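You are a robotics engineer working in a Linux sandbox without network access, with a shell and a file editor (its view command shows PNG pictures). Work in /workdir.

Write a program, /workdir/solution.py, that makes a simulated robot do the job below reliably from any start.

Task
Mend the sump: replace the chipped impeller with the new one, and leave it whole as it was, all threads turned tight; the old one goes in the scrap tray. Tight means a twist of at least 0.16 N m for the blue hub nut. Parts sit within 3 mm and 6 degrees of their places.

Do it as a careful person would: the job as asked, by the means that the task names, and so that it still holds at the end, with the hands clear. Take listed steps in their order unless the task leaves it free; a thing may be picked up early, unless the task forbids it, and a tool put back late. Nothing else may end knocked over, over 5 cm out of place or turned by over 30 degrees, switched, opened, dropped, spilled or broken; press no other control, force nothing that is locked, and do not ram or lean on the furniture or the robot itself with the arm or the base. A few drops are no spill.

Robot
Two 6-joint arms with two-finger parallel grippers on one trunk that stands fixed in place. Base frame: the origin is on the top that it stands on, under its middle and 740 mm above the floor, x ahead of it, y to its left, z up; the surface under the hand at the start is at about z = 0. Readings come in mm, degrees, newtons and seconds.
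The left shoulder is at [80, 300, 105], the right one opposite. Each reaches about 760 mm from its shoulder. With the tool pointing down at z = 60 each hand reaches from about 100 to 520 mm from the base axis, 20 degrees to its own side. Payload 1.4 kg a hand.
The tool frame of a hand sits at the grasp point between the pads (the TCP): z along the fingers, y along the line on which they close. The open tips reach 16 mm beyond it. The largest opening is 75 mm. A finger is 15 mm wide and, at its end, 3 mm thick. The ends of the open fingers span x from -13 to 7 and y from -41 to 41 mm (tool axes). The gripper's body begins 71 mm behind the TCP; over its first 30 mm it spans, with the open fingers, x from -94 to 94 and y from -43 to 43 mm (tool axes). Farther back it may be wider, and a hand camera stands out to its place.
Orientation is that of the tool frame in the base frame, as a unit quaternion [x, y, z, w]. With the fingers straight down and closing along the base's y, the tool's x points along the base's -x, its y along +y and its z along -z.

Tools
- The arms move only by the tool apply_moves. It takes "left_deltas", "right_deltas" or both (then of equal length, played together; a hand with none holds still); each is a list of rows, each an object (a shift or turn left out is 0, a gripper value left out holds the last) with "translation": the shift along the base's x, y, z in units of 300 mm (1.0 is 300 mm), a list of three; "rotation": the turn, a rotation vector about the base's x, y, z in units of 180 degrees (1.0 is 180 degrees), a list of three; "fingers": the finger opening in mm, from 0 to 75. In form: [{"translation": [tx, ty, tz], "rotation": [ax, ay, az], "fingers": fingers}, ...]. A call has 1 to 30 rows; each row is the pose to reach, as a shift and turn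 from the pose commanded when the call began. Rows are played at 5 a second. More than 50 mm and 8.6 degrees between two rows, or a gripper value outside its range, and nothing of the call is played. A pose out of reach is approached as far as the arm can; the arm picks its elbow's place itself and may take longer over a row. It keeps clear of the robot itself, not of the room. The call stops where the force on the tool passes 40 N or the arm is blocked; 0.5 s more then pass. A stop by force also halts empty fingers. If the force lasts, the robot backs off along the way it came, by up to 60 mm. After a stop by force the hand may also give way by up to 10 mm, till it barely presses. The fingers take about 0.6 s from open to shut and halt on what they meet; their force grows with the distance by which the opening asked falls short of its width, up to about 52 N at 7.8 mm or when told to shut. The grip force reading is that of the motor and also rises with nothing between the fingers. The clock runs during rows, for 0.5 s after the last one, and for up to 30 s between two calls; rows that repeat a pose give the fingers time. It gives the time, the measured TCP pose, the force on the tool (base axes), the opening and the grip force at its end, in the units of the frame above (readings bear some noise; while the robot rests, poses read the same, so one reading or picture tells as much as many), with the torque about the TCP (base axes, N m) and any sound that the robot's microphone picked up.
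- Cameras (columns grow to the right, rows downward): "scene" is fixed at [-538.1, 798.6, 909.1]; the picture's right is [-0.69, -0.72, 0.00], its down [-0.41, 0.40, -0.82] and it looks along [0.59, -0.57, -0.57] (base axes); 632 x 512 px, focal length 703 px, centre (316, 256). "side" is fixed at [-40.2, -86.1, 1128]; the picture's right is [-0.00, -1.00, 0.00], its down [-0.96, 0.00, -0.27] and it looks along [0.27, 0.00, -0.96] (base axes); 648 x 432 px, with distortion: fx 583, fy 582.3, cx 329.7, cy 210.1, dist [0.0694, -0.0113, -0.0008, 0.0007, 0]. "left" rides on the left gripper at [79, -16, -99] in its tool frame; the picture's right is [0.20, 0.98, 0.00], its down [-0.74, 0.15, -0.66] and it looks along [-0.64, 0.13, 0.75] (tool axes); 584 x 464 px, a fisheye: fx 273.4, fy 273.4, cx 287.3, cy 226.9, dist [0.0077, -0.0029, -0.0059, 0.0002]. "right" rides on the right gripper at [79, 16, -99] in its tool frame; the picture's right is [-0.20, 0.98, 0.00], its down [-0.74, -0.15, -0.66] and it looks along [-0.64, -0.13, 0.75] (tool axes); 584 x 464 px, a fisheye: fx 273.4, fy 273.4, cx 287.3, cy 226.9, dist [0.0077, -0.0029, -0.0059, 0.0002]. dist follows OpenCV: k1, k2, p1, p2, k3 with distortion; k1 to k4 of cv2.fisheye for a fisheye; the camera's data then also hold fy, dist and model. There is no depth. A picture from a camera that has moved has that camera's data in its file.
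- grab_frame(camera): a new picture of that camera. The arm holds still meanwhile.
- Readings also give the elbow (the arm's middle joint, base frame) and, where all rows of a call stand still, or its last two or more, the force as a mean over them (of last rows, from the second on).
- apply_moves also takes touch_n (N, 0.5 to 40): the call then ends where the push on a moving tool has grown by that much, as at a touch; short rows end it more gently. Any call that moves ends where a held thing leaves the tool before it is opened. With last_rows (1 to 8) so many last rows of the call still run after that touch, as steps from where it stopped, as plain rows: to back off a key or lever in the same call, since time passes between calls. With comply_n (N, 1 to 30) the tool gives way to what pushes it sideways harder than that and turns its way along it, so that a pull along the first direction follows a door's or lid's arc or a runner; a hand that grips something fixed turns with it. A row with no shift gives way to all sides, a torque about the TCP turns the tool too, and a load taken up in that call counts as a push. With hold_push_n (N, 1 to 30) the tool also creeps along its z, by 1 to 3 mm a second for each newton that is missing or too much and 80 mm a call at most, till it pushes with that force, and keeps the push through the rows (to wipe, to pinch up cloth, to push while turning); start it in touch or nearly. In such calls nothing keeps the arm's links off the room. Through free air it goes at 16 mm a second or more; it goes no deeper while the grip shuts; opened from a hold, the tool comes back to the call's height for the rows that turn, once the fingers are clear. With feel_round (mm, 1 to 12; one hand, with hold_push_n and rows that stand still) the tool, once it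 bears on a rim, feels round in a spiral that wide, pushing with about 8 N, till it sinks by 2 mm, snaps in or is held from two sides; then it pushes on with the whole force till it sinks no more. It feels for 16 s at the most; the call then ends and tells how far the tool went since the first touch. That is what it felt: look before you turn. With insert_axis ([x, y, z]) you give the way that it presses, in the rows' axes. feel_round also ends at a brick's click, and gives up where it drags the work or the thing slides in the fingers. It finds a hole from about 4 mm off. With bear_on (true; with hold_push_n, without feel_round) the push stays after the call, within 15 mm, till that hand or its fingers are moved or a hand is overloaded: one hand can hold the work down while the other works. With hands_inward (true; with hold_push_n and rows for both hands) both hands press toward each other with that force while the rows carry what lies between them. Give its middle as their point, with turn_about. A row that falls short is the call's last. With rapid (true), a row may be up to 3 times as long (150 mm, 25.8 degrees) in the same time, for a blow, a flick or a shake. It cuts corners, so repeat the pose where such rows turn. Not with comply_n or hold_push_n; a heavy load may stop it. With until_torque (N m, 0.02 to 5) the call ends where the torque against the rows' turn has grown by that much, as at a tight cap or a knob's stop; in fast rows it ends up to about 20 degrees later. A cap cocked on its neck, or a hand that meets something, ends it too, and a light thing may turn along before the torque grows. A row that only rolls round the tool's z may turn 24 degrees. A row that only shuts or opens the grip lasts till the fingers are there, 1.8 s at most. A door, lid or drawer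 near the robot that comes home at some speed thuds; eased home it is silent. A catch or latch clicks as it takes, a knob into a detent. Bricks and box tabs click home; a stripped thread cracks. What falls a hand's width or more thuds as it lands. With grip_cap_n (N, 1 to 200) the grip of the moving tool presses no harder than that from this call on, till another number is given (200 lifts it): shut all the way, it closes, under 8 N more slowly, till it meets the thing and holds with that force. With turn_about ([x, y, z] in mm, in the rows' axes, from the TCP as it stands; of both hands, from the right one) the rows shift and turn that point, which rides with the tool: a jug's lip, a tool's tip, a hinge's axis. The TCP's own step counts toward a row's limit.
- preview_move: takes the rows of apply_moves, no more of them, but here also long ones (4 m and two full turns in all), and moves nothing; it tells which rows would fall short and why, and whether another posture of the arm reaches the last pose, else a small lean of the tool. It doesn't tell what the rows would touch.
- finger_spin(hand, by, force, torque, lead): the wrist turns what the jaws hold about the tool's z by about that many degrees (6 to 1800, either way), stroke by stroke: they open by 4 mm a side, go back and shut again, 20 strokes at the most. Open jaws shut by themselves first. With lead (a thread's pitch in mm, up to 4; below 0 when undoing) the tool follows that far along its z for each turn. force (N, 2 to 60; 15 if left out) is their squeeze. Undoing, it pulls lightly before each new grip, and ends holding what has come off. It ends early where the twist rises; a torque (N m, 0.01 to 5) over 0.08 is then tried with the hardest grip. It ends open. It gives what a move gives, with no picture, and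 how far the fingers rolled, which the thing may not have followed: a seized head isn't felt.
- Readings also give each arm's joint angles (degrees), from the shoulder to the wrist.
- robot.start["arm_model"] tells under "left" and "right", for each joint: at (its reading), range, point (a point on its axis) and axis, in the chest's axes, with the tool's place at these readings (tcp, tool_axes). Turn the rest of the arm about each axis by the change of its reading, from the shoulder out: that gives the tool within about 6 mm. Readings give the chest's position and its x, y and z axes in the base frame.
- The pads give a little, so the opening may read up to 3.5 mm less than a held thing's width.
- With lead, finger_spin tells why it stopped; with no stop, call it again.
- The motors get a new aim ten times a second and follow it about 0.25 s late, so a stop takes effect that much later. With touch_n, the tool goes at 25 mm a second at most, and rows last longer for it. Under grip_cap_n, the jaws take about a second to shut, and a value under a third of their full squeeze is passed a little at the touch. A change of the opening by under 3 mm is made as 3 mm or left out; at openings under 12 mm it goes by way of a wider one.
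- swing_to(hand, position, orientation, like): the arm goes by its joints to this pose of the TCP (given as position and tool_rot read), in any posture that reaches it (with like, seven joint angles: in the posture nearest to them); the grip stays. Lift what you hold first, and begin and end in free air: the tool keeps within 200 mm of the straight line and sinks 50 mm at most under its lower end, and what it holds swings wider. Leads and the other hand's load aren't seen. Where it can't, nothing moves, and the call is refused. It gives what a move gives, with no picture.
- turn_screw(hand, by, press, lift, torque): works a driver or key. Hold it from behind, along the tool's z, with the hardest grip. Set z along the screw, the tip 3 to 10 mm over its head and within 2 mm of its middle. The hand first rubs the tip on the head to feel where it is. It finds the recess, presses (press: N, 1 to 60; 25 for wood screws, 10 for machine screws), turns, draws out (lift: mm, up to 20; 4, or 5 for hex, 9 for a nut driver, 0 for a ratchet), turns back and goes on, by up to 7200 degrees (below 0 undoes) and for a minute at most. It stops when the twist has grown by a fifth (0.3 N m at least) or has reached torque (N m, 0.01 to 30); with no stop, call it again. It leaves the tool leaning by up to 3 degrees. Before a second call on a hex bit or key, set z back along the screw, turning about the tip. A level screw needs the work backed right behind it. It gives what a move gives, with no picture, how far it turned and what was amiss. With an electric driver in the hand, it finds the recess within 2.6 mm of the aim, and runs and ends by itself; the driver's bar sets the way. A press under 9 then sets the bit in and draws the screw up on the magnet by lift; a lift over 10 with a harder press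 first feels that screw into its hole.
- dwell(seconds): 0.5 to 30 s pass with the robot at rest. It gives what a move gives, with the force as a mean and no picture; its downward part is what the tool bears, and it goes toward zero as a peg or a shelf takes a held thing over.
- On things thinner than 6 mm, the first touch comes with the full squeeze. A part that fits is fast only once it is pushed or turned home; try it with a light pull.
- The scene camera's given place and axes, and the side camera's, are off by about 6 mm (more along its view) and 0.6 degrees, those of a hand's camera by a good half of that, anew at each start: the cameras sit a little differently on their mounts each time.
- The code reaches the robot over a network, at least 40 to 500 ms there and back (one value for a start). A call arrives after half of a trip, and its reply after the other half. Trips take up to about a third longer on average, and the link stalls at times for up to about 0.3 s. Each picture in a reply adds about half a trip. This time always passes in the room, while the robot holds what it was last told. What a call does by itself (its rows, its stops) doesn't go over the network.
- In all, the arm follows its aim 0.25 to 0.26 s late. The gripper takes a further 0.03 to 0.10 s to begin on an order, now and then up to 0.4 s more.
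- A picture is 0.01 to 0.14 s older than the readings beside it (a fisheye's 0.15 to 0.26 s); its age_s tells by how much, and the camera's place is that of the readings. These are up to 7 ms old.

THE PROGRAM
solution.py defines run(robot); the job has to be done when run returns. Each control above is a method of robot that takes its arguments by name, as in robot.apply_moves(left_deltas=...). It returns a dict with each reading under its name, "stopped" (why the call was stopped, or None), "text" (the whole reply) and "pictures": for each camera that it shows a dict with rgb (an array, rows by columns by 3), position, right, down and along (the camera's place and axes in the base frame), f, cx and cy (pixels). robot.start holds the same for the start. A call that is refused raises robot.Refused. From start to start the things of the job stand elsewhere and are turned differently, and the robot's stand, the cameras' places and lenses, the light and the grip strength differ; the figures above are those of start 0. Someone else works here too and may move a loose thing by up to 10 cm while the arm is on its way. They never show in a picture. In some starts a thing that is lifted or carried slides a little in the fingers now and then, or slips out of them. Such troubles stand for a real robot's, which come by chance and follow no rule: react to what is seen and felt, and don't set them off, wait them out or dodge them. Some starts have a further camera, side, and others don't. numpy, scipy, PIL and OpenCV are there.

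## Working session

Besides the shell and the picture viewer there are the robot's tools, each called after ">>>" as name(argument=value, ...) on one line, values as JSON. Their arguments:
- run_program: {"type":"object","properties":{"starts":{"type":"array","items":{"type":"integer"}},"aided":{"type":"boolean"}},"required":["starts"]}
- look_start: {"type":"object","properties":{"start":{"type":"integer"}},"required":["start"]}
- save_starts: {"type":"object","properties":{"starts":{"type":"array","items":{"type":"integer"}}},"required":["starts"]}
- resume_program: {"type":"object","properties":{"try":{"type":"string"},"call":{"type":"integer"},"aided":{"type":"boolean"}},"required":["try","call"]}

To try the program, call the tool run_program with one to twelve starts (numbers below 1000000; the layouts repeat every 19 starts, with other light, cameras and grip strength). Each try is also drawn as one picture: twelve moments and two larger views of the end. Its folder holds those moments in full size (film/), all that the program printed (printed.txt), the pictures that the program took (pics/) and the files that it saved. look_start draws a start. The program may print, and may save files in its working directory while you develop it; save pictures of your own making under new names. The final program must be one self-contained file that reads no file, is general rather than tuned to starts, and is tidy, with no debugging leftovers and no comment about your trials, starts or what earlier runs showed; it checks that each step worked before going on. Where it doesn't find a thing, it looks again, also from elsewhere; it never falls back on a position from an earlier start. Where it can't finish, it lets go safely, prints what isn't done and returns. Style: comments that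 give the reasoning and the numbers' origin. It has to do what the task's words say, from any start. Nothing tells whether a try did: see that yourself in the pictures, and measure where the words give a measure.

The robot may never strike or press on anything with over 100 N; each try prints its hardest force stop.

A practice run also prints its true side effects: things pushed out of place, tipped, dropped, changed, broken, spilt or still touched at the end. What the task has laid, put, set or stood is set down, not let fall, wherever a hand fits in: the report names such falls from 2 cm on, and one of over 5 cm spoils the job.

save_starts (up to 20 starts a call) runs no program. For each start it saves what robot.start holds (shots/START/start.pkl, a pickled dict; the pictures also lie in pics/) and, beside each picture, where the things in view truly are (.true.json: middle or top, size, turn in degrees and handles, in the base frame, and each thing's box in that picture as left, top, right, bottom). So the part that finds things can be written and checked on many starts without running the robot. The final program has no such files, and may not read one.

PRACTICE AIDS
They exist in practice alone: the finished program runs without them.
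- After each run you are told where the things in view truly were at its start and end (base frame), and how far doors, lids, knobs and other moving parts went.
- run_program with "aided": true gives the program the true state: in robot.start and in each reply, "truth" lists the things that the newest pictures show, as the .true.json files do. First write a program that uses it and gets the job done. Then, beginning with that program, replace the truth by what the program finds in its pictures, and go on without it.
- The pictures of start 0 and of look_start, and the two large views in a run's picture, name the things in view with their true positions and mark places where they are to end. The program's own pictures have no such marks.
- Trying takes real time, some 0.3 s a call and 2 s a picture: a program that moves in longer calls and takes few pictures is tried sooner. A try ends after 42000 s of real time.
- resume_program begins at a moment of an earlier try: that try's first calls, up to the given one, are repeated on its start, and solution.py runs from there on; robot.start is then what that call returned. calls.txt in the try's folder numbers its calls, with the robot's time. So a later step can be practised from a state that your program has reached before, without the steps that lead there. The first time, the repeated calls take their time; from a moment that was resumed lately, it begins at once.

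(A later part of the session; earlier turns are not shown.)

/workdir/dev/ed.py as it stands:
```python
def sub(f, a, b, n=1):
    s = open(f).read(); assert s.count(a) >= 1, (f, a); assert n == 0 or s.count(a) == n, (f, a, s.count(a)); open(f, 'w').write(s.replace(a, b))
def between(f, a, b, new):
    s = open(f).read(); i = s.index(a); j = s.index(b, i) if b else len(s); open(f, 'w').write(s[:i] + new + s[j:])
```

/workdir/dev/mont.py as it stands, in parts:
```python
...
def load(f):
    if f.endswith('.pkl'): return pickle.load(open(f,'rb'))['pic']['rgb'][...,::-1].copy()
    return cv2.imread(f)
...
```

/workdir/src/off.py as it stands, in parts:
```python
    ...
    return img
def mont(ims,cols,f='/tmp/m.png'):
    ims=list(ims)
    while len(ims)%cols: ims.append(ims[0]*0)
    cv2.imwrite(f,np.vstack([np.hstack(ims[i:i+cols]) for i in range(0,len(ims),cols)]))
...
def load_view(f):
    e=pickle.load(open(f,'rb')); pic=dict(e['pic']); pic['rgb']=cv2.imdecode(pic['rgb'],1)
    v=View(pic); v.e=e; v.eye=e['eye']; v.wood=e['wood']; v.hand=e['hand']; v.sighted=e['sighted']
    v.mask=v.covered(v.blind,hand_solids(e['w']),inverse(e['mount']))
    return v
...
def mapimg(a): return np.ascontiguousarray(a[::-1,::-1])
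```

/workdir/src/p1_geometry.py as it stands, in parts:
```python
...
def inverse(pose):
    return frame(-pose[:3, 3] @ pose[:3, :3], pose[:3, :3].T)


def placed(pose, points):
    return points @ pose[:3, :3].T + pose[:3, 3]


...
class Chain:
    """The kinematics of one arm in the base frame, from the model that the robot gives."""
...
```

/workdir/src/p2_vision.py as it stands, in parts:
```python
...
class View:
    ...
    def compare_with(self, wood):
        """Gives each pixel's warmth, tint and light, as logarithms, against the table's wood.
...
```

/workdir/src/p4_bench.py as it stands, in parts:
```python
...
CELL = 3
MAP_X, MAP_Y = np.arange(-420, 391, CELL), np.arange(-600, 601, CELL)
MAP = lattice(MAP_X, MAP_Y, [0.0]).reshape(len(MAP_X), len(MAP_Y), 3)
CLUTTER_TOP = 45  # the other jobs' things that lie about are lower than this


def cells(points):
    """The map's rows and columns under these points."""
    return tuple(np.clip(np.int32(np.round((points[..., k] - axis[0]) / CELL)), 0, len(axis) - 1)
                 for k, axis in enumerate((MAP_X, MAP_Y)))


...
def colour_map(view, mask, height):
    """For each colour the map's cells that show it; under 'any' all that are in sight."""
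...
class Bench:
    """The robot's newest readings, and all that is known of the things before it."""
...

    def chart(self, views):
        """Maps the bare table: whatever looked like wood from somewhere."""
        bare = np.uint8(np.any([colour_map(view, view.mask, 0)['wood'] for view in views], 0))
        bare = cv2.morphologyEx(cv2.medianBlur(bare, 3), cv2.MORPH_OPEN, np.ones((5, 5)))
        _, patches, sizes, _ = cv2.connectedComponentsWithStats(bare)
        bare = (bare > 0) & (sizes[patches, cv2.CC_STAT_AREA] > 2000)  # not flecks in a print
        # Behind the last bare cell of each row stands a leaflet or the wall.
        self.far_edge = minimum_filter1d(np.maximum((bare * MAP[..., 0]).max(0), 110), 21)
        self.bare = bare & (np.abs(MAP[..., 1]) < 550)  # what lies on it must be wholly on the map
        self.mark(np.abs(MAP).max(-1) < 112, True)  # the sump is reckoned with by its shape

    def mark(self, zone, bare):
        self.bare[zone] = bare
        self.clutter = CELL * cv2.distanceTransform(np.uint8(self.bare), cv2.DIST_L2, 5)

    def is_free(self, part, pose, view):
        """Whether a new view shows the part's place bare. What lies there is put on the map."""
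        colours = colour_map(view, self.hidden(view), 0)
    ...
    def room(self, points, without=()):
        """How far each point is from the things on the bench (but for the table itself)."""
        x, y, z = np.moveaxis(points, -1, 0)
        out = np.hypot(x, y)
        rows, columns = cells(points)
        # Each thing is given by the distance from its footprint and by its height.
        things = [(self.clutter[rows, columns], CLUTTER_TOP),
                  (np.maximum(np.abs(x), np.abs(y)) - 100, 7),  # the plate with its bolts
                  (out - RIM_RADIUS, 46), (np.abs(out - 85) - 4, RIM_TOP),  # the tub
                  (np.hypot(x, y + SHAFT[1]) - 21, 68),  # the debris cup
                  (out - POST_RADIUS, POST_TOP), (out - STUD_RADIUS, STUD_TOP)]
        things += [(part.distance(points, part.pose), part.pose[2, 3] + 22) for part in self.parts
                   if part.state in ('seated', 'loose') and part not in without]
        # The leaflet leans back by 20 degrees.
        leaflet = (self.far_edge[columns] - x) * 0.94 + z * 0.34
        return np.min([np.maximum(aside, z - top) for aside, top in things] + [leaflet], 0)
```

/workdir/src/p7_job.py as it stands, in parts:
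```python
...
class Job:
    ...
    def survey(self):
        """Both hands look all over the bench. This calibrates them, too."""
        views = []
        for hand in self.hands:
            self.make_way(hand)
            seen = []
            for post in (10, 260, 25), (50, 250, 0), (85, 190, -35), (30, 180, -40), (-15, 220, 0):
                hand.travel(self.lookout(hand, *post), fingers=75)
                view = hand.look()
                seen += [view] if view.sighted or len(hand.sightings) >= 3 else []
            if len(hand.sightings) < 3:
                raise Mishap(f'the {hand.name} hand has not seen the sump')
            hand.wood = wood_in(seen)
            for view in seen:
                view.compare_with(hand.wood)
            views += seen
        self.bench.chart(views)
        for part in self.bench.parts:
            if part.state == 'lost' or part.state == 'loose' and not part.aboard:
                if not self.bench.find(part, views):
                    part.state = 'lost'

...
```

```bash
cd /workdir; ls runs/030_start29 | head -80 | tr '\n' ' '; cat > /tmp/a.py <<'EOF'
exec(open('/workdir/src/off.py').read())
run='030_start29'
moves,st=pickle.load(open(f'/workdir/runs/{run}/moves.pkl','rb'))
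fs=sorted(glob.glob(f'/workdir/runs/{run}/state_*.pkl'),key=lambda f:int(f.split('_')[-1][:-4]))
s=pickle.load(open(fs[1],'rb'))
print(s['bench']['far_edge'][::8].round())
print([ (h['origin'],h['offsets']) for h in s['hands']])
ch=Chain(st,'right'); print(ch.points,ch.axes,ch.tool)
print(placed(inverse(ch.tool),ch.points))
for f in sorted(glob.glob(f'/workdir/runs/{run}/look_*.pkl')):
    e=pickle.load(open(f,'rb'))
    for t in e['truth'] or []:
        if 'leaf' in t['name']: print(f[-7:-4],{k:v for k,v in t.items() if k not in('name','box')})
EOF
python3 /tmp/a.py | cut -c1-220 | head -70
```

```text
calls.txt film film.png log.txt look_001.pkl look_002.pkl look_003.pkl look_004.pkl look_005.pkl look_006.pkl look_007.pkl look_008.pkl look_009.pkl look_010.pkl look_011.pkl look_012.pkl look_013.pkl look_014.pkl look_015.pkl look_016.pkl look_017.pkl look_018.pkl look_019.pkl look_020.pkl look_021.pkl look_022.pkl look_023.pkl look_024.pkl look_025.pkl look_026.pkl look_027.pkl look_028.pkl look_029.pkl look_030.pkl look_031.pkl look_032.pkl look_033.pkl look_034.pkl look_035.pkl look_036.pkl look_037.pkl look_038.pkl look_039.pkl look_040.pkl look_041.pkl look_042.pkl look_043.pkl look_044.pkl look_045.pkl look_046.pkl look_047.pkl look_048.pkl look_049.pkl look_050.pkl moves.pkl pics printed.txt solution.py start.pkl state_1084.pkl state_380.pkl state_431.pkl state_482.pkl state_52.pkl state_539.pkl state_617.pkl state_694.pkl state_751.pkl [303. 303. 303. 390. 390. 390. 390. 390. 390. 390. 390. 390. 390. 303. 141. 138. 135. 135. 135. 135. 384. 384. 390. 390. 390. 390. 390. 390. 390. 390. 390. 390. 390. 390. 390. 390. 390. 390. 390.
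 390. 390. 390. 390. 390. 390. 390. 390. 195. 192. 192. 192.]
[(array([211.08, -90.61,  -2.52]), array([ 0.15, -0.17,  1.41,  4.48,  1.15,  0.5 ])), (array([234.43, -86.3 ,   2.94]), array([-0.19, -0.27, -0.32, -0.  , -0.52,  3.78]))]
[[  59.8 -299.9   64.1]
 [  79.8 -299.7  105. ]
 [ 100.3 -299.5  368.2]
 [ 352.5 -297.4  365. ]
 [ 390.7 -297.1  290.3]
 [ 350.5 -297.3  255.7]] [[ 0.    0.    1.  ]
 [-0.01  1.    0.  ]
 [-0.01  1.    0.  ]
 [-0.01  1.    0.  ]
 [-1.   -0.01  0.02]
 [-0.02  0.01 -1.  ]] [[  -1.     -0.01   -0.02  304.2 ]
 [  -0.01    1.      0.01 -296.9 ]
 [   0.02    0.01   -1.    125.5 ]
 [   0.      0.      0.      1.  ]]
[[ 243.28   -1.02   65.77]
 [ 224.01   -0.77   24.51]
 [ 208.23    0.79 -239.01]
 [ -43.99    0.45 -240.33]
 [ -83.53   -0.06 -166.33]
 [ -43.95   -0.08 -131.01]]
001 {'centre': [467.0, -324.0, 133.0], 'size': [420.0, 193.0, 265.0], 'yaw': -85.0, 'tilt': 0, 'foot_top_z': [0.0, 265.0]}
001 {'centre': [522.0, 650.0, 133.0], 'size': [420.0, 193.0, 265.0], 'yaw': -90.0, 'tilt': 0, 'foot_top_z': [0.0, 265.0]}
002 {'centre': [467.0, -324.0, 133.0], 'size': [420.0, 193.0, 265.0], 'yaw': -85.0, 'tilt': 0, 'foot_top_z': [0.0, 265.0]}
003 {'centre': [467.0, -324.0, 133.0], 'size': [420.0, 193.0, 265.0], 'yaw': -85.0, 'tilt': 0, 'foot_top_z': [0.0, 265.0]}
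004 {'centre': [467.0, -324.0, 133.0], 'size': [420.0, 193.0, 265.0], 'yaw': -85.0, 'tilt': 0, 'foot_top_z': [0.0, 265.0]}
005 {'centre': [467.0, -324.0, 133.0], 'size': [420.0, 193.0, 265.0], 'yaw': -85.0, 'tilt': 0, 'foot_top_z': [0.0, 265.0]}
005 {'centre': [522.0, 650.0, 133.0], 'size': [420.0, 193.0, 265.0], 'yaw': -90.0, 'tilt': 0, 'foot_top_z': [0.0, 265.0]}
006 {'centre': [467.0, -324.0, 133.0], 'size': [420.0, 193.0, 265.0], 'yaw': -85.0, 'tilt': 0, 'foot_top_z': [0.0, 265.0]}
006 {'centre': [522.0, 650.0, 133.0], 'size': [420.0, 193.0, 265.0], 'yaw': -90.0, 'tilt': 0, 'foot_top_z': [0.0, 265.0]}
007 {'centre': [467.0, -324.0, 133.0], 'size': [420.0, 193.0, 265.0], 'yaw': -85.0, 'tilt': 0, 'foot_top_z': [0.0, 265.0]}
007 {'centre': [522.0, 650.0, 133.0], 'size': [420.0, 193.0, 265.0], 'yaw': -90.0, 'tilt': 0, 'foot_top_z': [0.0, 265.0]}
008 {'centre': [522.0, 650.0, 133.0], 'size': [420.0, 193.0, 265.0], 'yaw': -90.0, 'tilt': 0, 'foot_top_z': [0.0, 265.0]}
008 {'centre': [467.0, -324.0, 133.0], 'size': [420.0, 193.0, 265.0], 'yaw': -85.0, 'tilt': 0, 'foot_top_z': [0.0, 265.0]}
009 {'centre': [467.0, -324.0, 133.0], 'size': [420.0, 193.0, 265.0], 'yaw': -85.0, 'tilt': 0, 'foot_top_z': [0.0, 265.0]}
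009 {'centre': [522.0, 650.0, 133.0], 'size': [420.0, 193.0, 265.0], 'yaw': -90.0, 'tilt': 0, 'foot_top_z': [0.0, 265.0]}
010 {'centre': [467.0, -324.0, 133.0], 'size': [420.0, 193.0, 265.0], 'yaw': -85.0, 'tilt': 0, 'foot_top_z': [0.0, 265.0]}
010 {'centre': [522.0, 650.0, 133.0], 'size': [420.0, 193.0, 265.0], 'yaw': -90.0, 'tilt': 0, 'foot_top_z': [0.0, 265.0]}
011 {'centre': [467.0, -324.0, 133.0], 'size': [420.0, 193.0, 265.0], 'yaw': -85.0, 'tilt': 0, 'foot_top_z': [0.0, 265.0]}
011 {'centre': [522.0, 650.0, 133.0], 'size': [420.0, 193.0, 265.0], 'yaw': -90.0, 'tilt': 0, 'foot_top_z': [0.0, 265.0]}
012 {'centre': [467.0, -324.0, 133.0], 'size': [420.0, 193.0, 265.0], 'yaw': -85.0, 'tilt': 0, 'foot_top_z': [0.0, 265.0]}
012 {'centre': [522.0, 650.0, 133.0], 'size': [420.0, 193.0, 265.0], 'yaw': -90.0, 'tilt': 0, 'foot_top_z': [0.0, 265.0]}
013 {'centre': [467.0, -324.0, 133.0], 'size': [420.0, 193.0, 265.0], 'yaw': -85.0, 'tilt': 0, 'foot_top_z': [0.0, 265.0]}
013 {'centre': [522.0, 650.0, 133.0], 'size': [420.0, 193.0, 265.0], 'yaw': -90.0, 'tilt': 0, 'foot_top_z': [0.0, 265.0]}
014 {'centre': [467.0, -324.0, 133.0], 'size': [420.0, 193.0, 265.0], 'yaw': -85.0, 'tilt': 0, 'foot_top_z': [0.0, 265.0]}
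014 {'centre': [522.0, 650.0, 133.0], 'size': [420.0, 193.0, 265.0], 'yaw': -90.0, 'tilt': 0, 'foot_top_z': [0.0, 265.0]}
015 {'centre': [467.0, -324.0, 133.0], 'size': [420.0, 193.0, 265.0], 'yaw': -85.0, 'tilt': 0, 'foot_top_z': [0.0, 265.0]}
015 {'centre': [522.0, 650.0, 133.0], 'size': [420.0, 193.0, 265.0], 'yaw': -90.0, 'tilt': 0, 'foot_top_z': [0.0, 265.0]}
016 {'centre': [467.0, -324.0, 133.0], 'size': [420.0, 193.0, 265.0], 'yaw': -85.0, 'tilt': 0, 'foot_top_z': [0.0, 265.0]}
016 {'centre': [522.0, 650.0, 133.0], 'size': [420.0, 193.0, 265.0], 'yaw': -90.0, 'tilt': 0, 'foot_top_z': [0.0, 265.0]}
017 {'centre': [467.0, -324.0, 133.0], 'size': [420.0, 193.0, 265.0], 'yaw': -85.0, 'tilt': 0, 'foot_top_z': [0.0, 265.0]}
017 {'centre': [522.0, 650.0, 133.0], 'size': [420.0, 193.0, 265.0], 'yaw': -90.0, 'tilt': 0, 'foot_top_z': [0.0, 265.0]}
018 {'centre': [467.0, -324.0, 133.0], 'size': [420.0, 193.0, 265.0], 'yaw': -85.0, 'tilt': 0, 'foot_top_z': [0.0, 265.0]}
018 {'centre': [522.0, 650.0, 133.0], 'size': [420.0, 193.0, 265.0], 'yaw': -90.0, 'tilt': 0, 'foot_top_z': [0.0, 265.0]}
019 {'centre': [468.0, -324.0, 133.0], 'size': [420.0, 193.0, 265.0], 'yaw': -85.0, 'tilt': 0, 'foot_top_z': [0.0, 265.0]}
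019 {'centre': [522.0, 650.0, 133.0], 'size': [420.0, 193.0, 265.0], 'yaw': -90.0, 'tilt': 0, 'foot_top_z': [0.0, 265.0]}
020 {'centre': [468.0, -324.0, 133.0], 'size': [420.0, 193.0, 265.0], 'yaw': -85.0, 'tilt': 0, 'foot_top_z': [0.0, 265.0]}
021 {'centre': [468.0, -324.0, 133.0], 'size': [420.0, 193.0, 265.0], 'yaw': -85.0, 'tilt': 0, 'foot_top_z': [0.0, 265.0]}
022 {'centre': [468.0, -324.0, 133.0], 'size': [420.0, 193.0, 265.0], 'yaw': -85.0, 'tilt': 0, 'foot_top_z': [0.0, 265.0]}
022 {'centre': [522.0, 650.0, 133.0], 'size': [420.0, 193.0, 265.0], 'yaw': -90.0, 'tilt': 0, 'foot_top_z': [0.0, 265.0]}
023 {'centre': [468.0, -324.0, 133.0], 'size': [420.0, 193.0, 265.0], 'yaw': -85.0, 'tilt': 0, 'foot_top_z': [0.0, 265.0]}
023 {'centre': [522.0, 650.0, 133.0], 'size': [420.0, 193.0, 265.0], 'yaw': -90.0, 'tilt': 0, 'foot_top_z': [0.0, 265.0]}
024 {'centre': [522.0, 650.0, 133.0], 'size': [420.0, 193.0, 265.0], 'yaw': -90.0, 'tilt': 0, 'foot_top_z': [0.0, 265.0]}
025 {'centre': [522.0, 650.0, 133.0], 'size': [420.0, 193.0, 265.0], 'yaw': -90.0, 'tilt': 0, 'foot_top_z': [0.0, 265.0]}
026 {'centre': [469.0, -326.0, 133.0], 'size': [420.0, 193.0, 265.0], 'yaw': -85.0, 'tilt': 0, 'foot_top_z': [0.0, 265.0]}
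027 {'centre': [469.0, -326.0, 133.0], 'size': [420.0, 193.0, 265.0], 'yaw': -85.0, 'tilt': 0, 'foot_top_z': [0.0, 265.0]}
028 {'centre': [469.0, -326.0, 133.0], 'size': [420.0, 193.0, 265.0], 'yaw': -85.0, 'tilt': 0, 'foot_top_z': [0.0, 265.0]}
029 {'centre': [469.0, -326.0, 133.0], 'size': [420.0, 193.0, 265.0], 'yaw': -85.0, 'tilt': 0, 'foot_top_z': [0.0, 265.0]}
```

```bash
cd /workdir; cat > /tmp/a.py <<'EOF'
exec(open('/workdir/src/off.py').read())
ims=[]
for run in ['030_start29','032_start105','032_start101','032_start102','032_start103','032_start104']:
    fs=sorted(glob.glob(f'/workdir/runs/{run}/state_*.pkl'),key=lambda f:int(f.split('_')[-1][:-4]))
    s=pickle.load(open(fs[1],'rb'))
    im=np.repeat(np.uint8(s['bench']['bare'])[...,None]*200,3,2)
    fe=s['bench']['far_edge']
    r,c=cells(np.stack([fe,MAP_Y,0*fe],-1)); im[r,c]=(0,0,255)
    ims.append(mapimg(im))
mont(ims,3,'/tmp/m.png')
v=[np.uint8(load_view(f'/workdir/runs/030_start29/look_{k:03d}.pkl').image)[...,::-1] for k in (1,6,7,10)]
mont(v,2,'/tmp/n.png')
EOF
python3 /tmp/a.py
```

```text
(no output)
```

View /tmp/m.png

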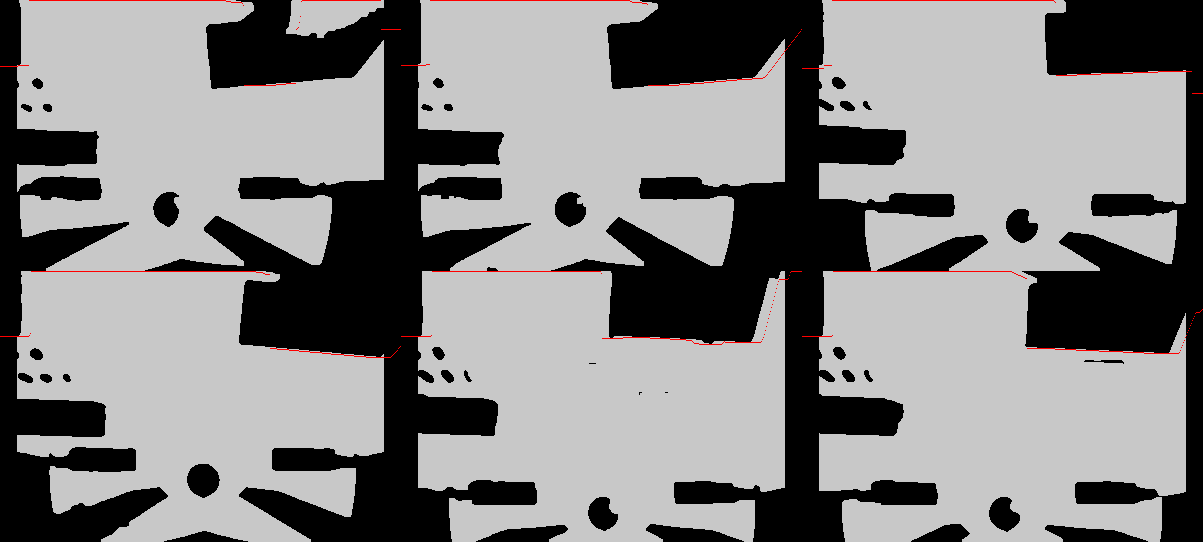

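View /tmp/n.png

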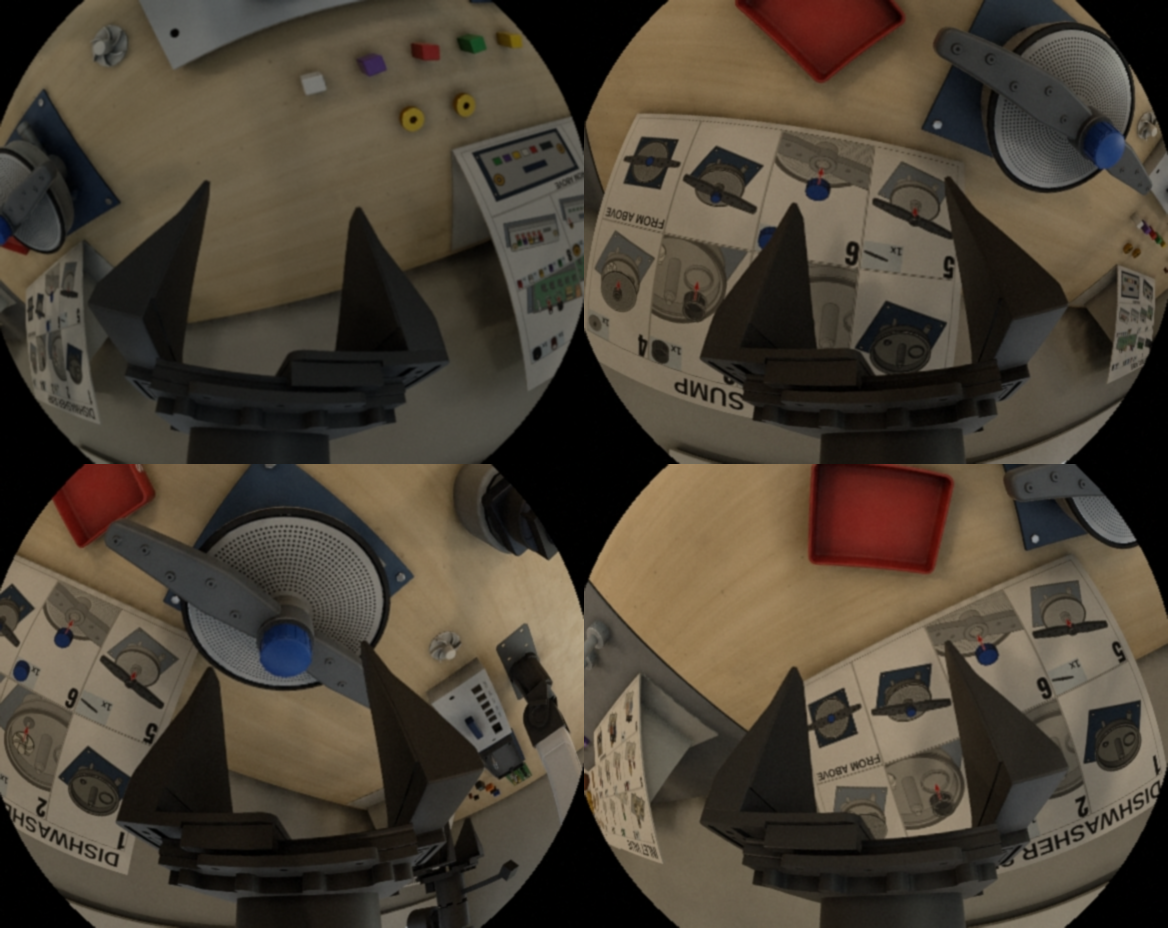

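```bash
cd /workdir/src; cat > /tmp/e.py <<'EOF'
exec(open('/workdir/dev/ed.py').read())
between('p4_bench.py','    def chart(self, views):','    def mark(self, zone, bare):','''    def chart(self, views):
        """Maps the bare table: whatever looked like wood from somewhere, and hangs together."""
        bare = np.uint8(np.any([colour_map(view, view.mask, 0)['wood'] for view in views], 0))
        bare = cv2.morphologyEx(cv2.medianBlur(bare, 3), cv2.MORPH_OPEN, np.ones((5, 5)))
        patches = cv2.connectedComponents(bare)[1]
        self.bare = patches == np.bincount(patches[patches > 0]).argmax()
        self.bare &= np.abs(MAP[..., 1]) < 550  # what lies on it must be wholly on the map
        self.mark(np.abs(MAP).max(-1) < 112, True)  # the sump is reckoned with by its shape

    def find_far_edge(self):
        """Beyond the sump, what covers the table deeper than the tray could is a leaflet."""
        depth = 165 // CELL
        covered = minimum_filter1d(~self.bare, depth, axis=0, origin=-(depth // 2), mode='nearest')
        edge = np.where(covered & (MAP[..., 0] > 110), MAP[..., 0], MAP_X[-1]).min(0)
        self.far_edge = minimum_filter1d(edge, 21)  # it counts as 30 mm longer at each end

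''')
sub('p4_bench.py','''        # The leaflet leans back by 20 degrees.
        leaflet = (self.far_edge[columns] - x) * 0.94 + z * 0.34
        return np.min([np.maximum(aside, z - top) for aside, top in things] + [leaflet], 0)''','''        # A leaflet leans back by 20 degrees; it gets 10 mm more, as its place is roughly known.
        things.append(((self.far_edge[columns] - 10 - x) * 0.94 + z * 0.34, LEAFLET_TOP + 10))
        return np.min([np.maximum(aside, z - top) for aside, top in things], 0)''')
sub('p4_bench.py','''CLUTTER_TOP = 45  # the other jobs' things that lie about are lower than this
''','''CLUTTER_TOP = 45  # the other jobs' things that lie about are lower than this
LEAFLET_TOP = 265
''')
sub('p7_job.py','''        self.bench.chart(views)
''','''        self.bench.chart(views)
        if not self.begun:  # later the big parts lie about, too
            self.bench.find_far_edge()
''')
EOF
python3 /tmp/e.py; cat /workdir/dev/ed.py; grep -n "def chart" -A22 p4_bench.py
cat > /tmp/a.py <<'EOF'
exec(open('/workdir/src/off.py').read())
ims=[]
runs=[f'032_start{k}' for k in range(101,113)]+[f'030_start{k}' for k in (19,22,23,27,29,32,35,37,47,50,52,9)]
runs+=[r.split('/')[-1] for r in glob.glob('/workdir/runs/029_*')]
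seen={}
for run in runs:
    n=int(run.split('start')[1])%19
    if n in seen and n!=10: continue
    seen[n]=run
    fs=sorted(glob.glob(f'/workdir/runs/{run}/state_*.pkl'),key=lambda f:int(f.split('_')[-1][:-4]))
    if not fs: continue
    s=pickle.load(open(fs[0],'rb'))
    views=[load_view(f'/workdir/runs/{run}/look_{k:03d}.pkl') for k in range(1,11)]
    for k,v in enumerate(views): v.compare_with(s['hands'][k//5]['wood'])
    views=[v for v in views if v.sighted or v.e['before']['n']>=3]
    class R: start=None
    b=Bench(R); b.chart(views); b.find_far_edge()
    im=np.repeat(np.uint8(b.bare)[...,None]*200,3,2)
    im[(s['bench']['bare']>0)&~b.bare]=(120,60,0)
    fe=b.far_edge
    r,c=cells(np.stack([fe,MAP_Y,0*fe],-1)); im[r,c]=(0,0,255); im[r-1,c]=(0,0,255)
    im=mapimg(im); cv2.putText(im,f'{n} {run}',(5,260),0,.5,(0,255,0),1); ims.append(im)
mont(ims,4,'/tmp/m.png'); print(sorted(seen))
EOF
python3 /tmp/a.py
```

```text
def sub(f, a, b, n=1):
    s = open(f).read(); assert s.count(a) >= 1, (f, a); assert n == 0 or s.count(a) == n, (f, a, s.count(a)); open(f, 'w').write(s.replace(a, b))
def between(f, a, b, new):
    s = open(f).read(); i = s.index(a); j = s.index(b, i) if b else len(s); open(f, 'w').write(s[:i] + new + s[j:])
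195:    def chart(self, views):
196-        """Maps the bare table: whatever looked like wood from somewhere, and hangs together."""
197-        bare = np.uint8(np.any([colour_map(view, view.mask, 0)['wood'] for view in views], 0))
198-        bare = cv2.morphologyEx(cv2.medianBlur(bare, 3), cv2.MORPH_OPEN, np.ones((5, 5)))
199-        patches = cv2.connectedComponents(bare)[1]
200-        self.bare = patches == np.bincount(patches[patches > 0]).argmax()
201-        self.bare &= np.abs(MAP[..., 1]) < 550  # what lies on it must be wholly on the map
202-        self.mark(np.abs(MAP).max(-1) < 112, True)  # the sump is reckoned with by its shape
203-
204-    def find_far_edge(self):
205-        """Beyond the sump, what covers the table deeper than the tray could is a leaflet."""
206-        depth = 165 // CELL
207-        covered = minimum_filter1d(~self.bare, depth, axis=0, origin=-(depth // 2), mode='nearest')
208-        edge = np.where(covered & (MAP[..., 0] > 110), MAP[..., 0], MAP_X[-1]).min(0)
209-        self.far_edge = minimum_filter1d(edge, 21)  # it counts as 30 mm longer at each end
210-
211-    def mark(self, zone, bare):
212-        self.bare[zone] = bare
213-        self.clutter = CELL * cv2.distanceTransform(np.uint8(self.bare), cv2.DIST_L2, 5)
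214-
215-    def is_free(self, part, pose, view):
216-        """Whether a new view shows the part's place bare. What lies there is put on the map."""
217-        colours = colour_map(view, self.hidden(view), 0)
[0, 1, 2, 3, 4, 5, 6, 7, 8, 9, 10, 11, 12, 13, 14, 15, 16, 17, 18]
```

View /tmp/m.png

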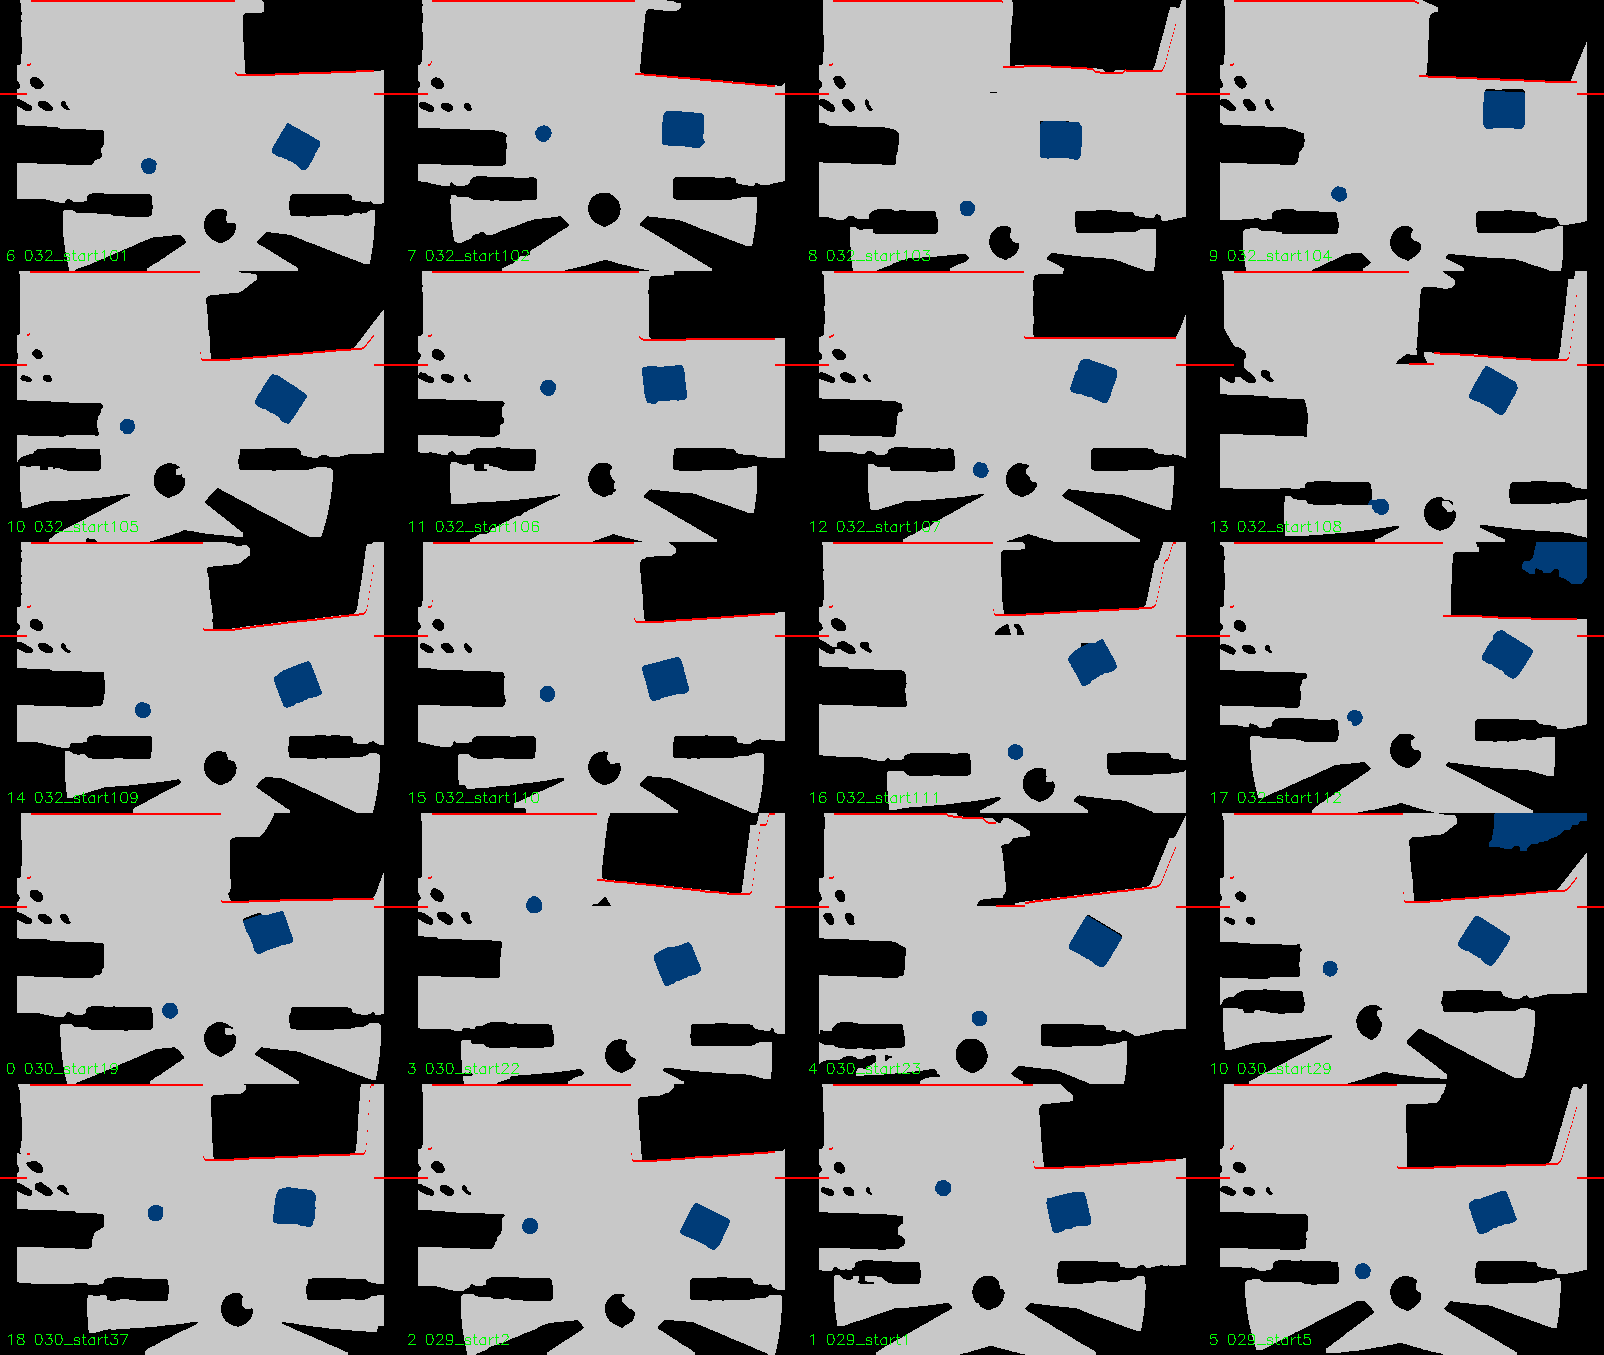

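```bash
cd /workdir/src; cat > /tmp/e.py <<'EOF'
exec(open('/workdir/dev/ed.py').read())
between('p4_bench.py','    def chart(self, views):','    def mark(self, zone, bare):','''    def chart(self, views, untouched):
        """Maps the bare table: whatever looked like wood from somewhere, and hangs together."""
        bare = np.uint8(np.any([colour_map(view, view.mask, 0)['wood'] for view in views], 0))
        bare = cv2.morphologyEx(cv2.medianBlur(bare, 3), cv2.MORPH_OPEN, np.ones((5, 5)))
        patches = cv2.connectedComponents(bare)[1]
        bare = patches == np.bincount(patches[patches > 0]).argmax()
        if untouched:
            # Beyond the sump, what covers more table than the tray could is a standing leaflet.
            depth = 165 // CELL
            covered = minimum_filter1d(~bare, depth, axis=0, origin=-(depth // 2), mode='nearest')
            edge = np.where(covered & (MAP[..., 0] > 110), MAP[..., 0], MAP_X[-1]).min(0)
            self.far_edge = minimum_filter1d(edge, 21)  # 30 mm longer at each end, to be safe
        self.bare = bare & (np.abs(MAP[..., 1]) < 550)  # what lies on it must be wholly on the map
        self.mark(np.abs(MAP).max(-1) < 112, True)  # the sump is reckoned with by its shape

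''')
sub('p7_job.py','''        self.bench.chart(views)
        if not self.begun:  # later the big parts lie about, too
            self.bench.find_far_edge()
''','''        self.bench.chart(views, untouched=not self.begun)
''')
EOF
python3 /tmp/e.py; cd /workdir; grep -n "STEP\|PLAN" runs/032_start103/log.txt | head -20; grep -n '!!!!' runs/032_start10[34]/log.txt
```

```text
1:STEP 0 c0 begin
27:  PLAN spray arm right from [ 0.  0. 94.] to [-150.  -30.    0.] yaws 90 90 tilt 12 cpu 4.4
28:  PLAN filter screen left from [ 0.  0. 72.] to [ 30. 210.   0.] yaws -45 -15 tilt 9 cpu 0.8
29:  PLAN hub nut right from [  0.   0. 115.] to [  30. -285.    0.] yaws 105 -0 tilt 15 cpu 10.0
30:STEP 48 c22 take_off hub nut
36:  PLAN hub nut right from [  0.   0. 115.] to [  30. -285.    0.] yaws 105 -0 tilt 15 cpu 0.7 5
160:STEP 402 c148 take_off spray arm
166:  PLAN spray arm right from [ 0.  0. 94.] to [-150.  -30.    0.] yaws 90 90 tilt 12 cpu 0.2 5
188:STEP 448 c172 take_off filter screen
195:  PLAN filter screen left from [ 0.  0. 72.] to [ 30. 210.   0.] yaws -45 -15 tilt 9 cpu 0.4 5
221:STEP 500 !!!! Mishap something is in the way of the filter screen
222:STEP 500 c202 empty left
236:STEP 518 c214 scrap chipped impeller
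240:  PLAN chipped impeller right from [  0. -46.  47.] to [ -35. -181.    8.] yaws 15 28 tilt 0 cpu 0.2 5
274:STEP 572 c247 put_on new impeller
278:  PLAN new impeller right from [-234.  104.   -1.] to [  0. -46.  47.] yaws 90 15 tilt 0 cpu 0.3 5
302:STEP 615 c273 snap_on right
303:STEP 615 c273 slip_on right
306:STEP   -> True
319:STEP   -> True
runs/032_start103/log.txt:221:STEP 500 !!!! Mishap something is in the way of the filter screen
runs/032_start104/log.txt:449:STEP 824 !!!! Mishap the spray arm is not down in its seat
```

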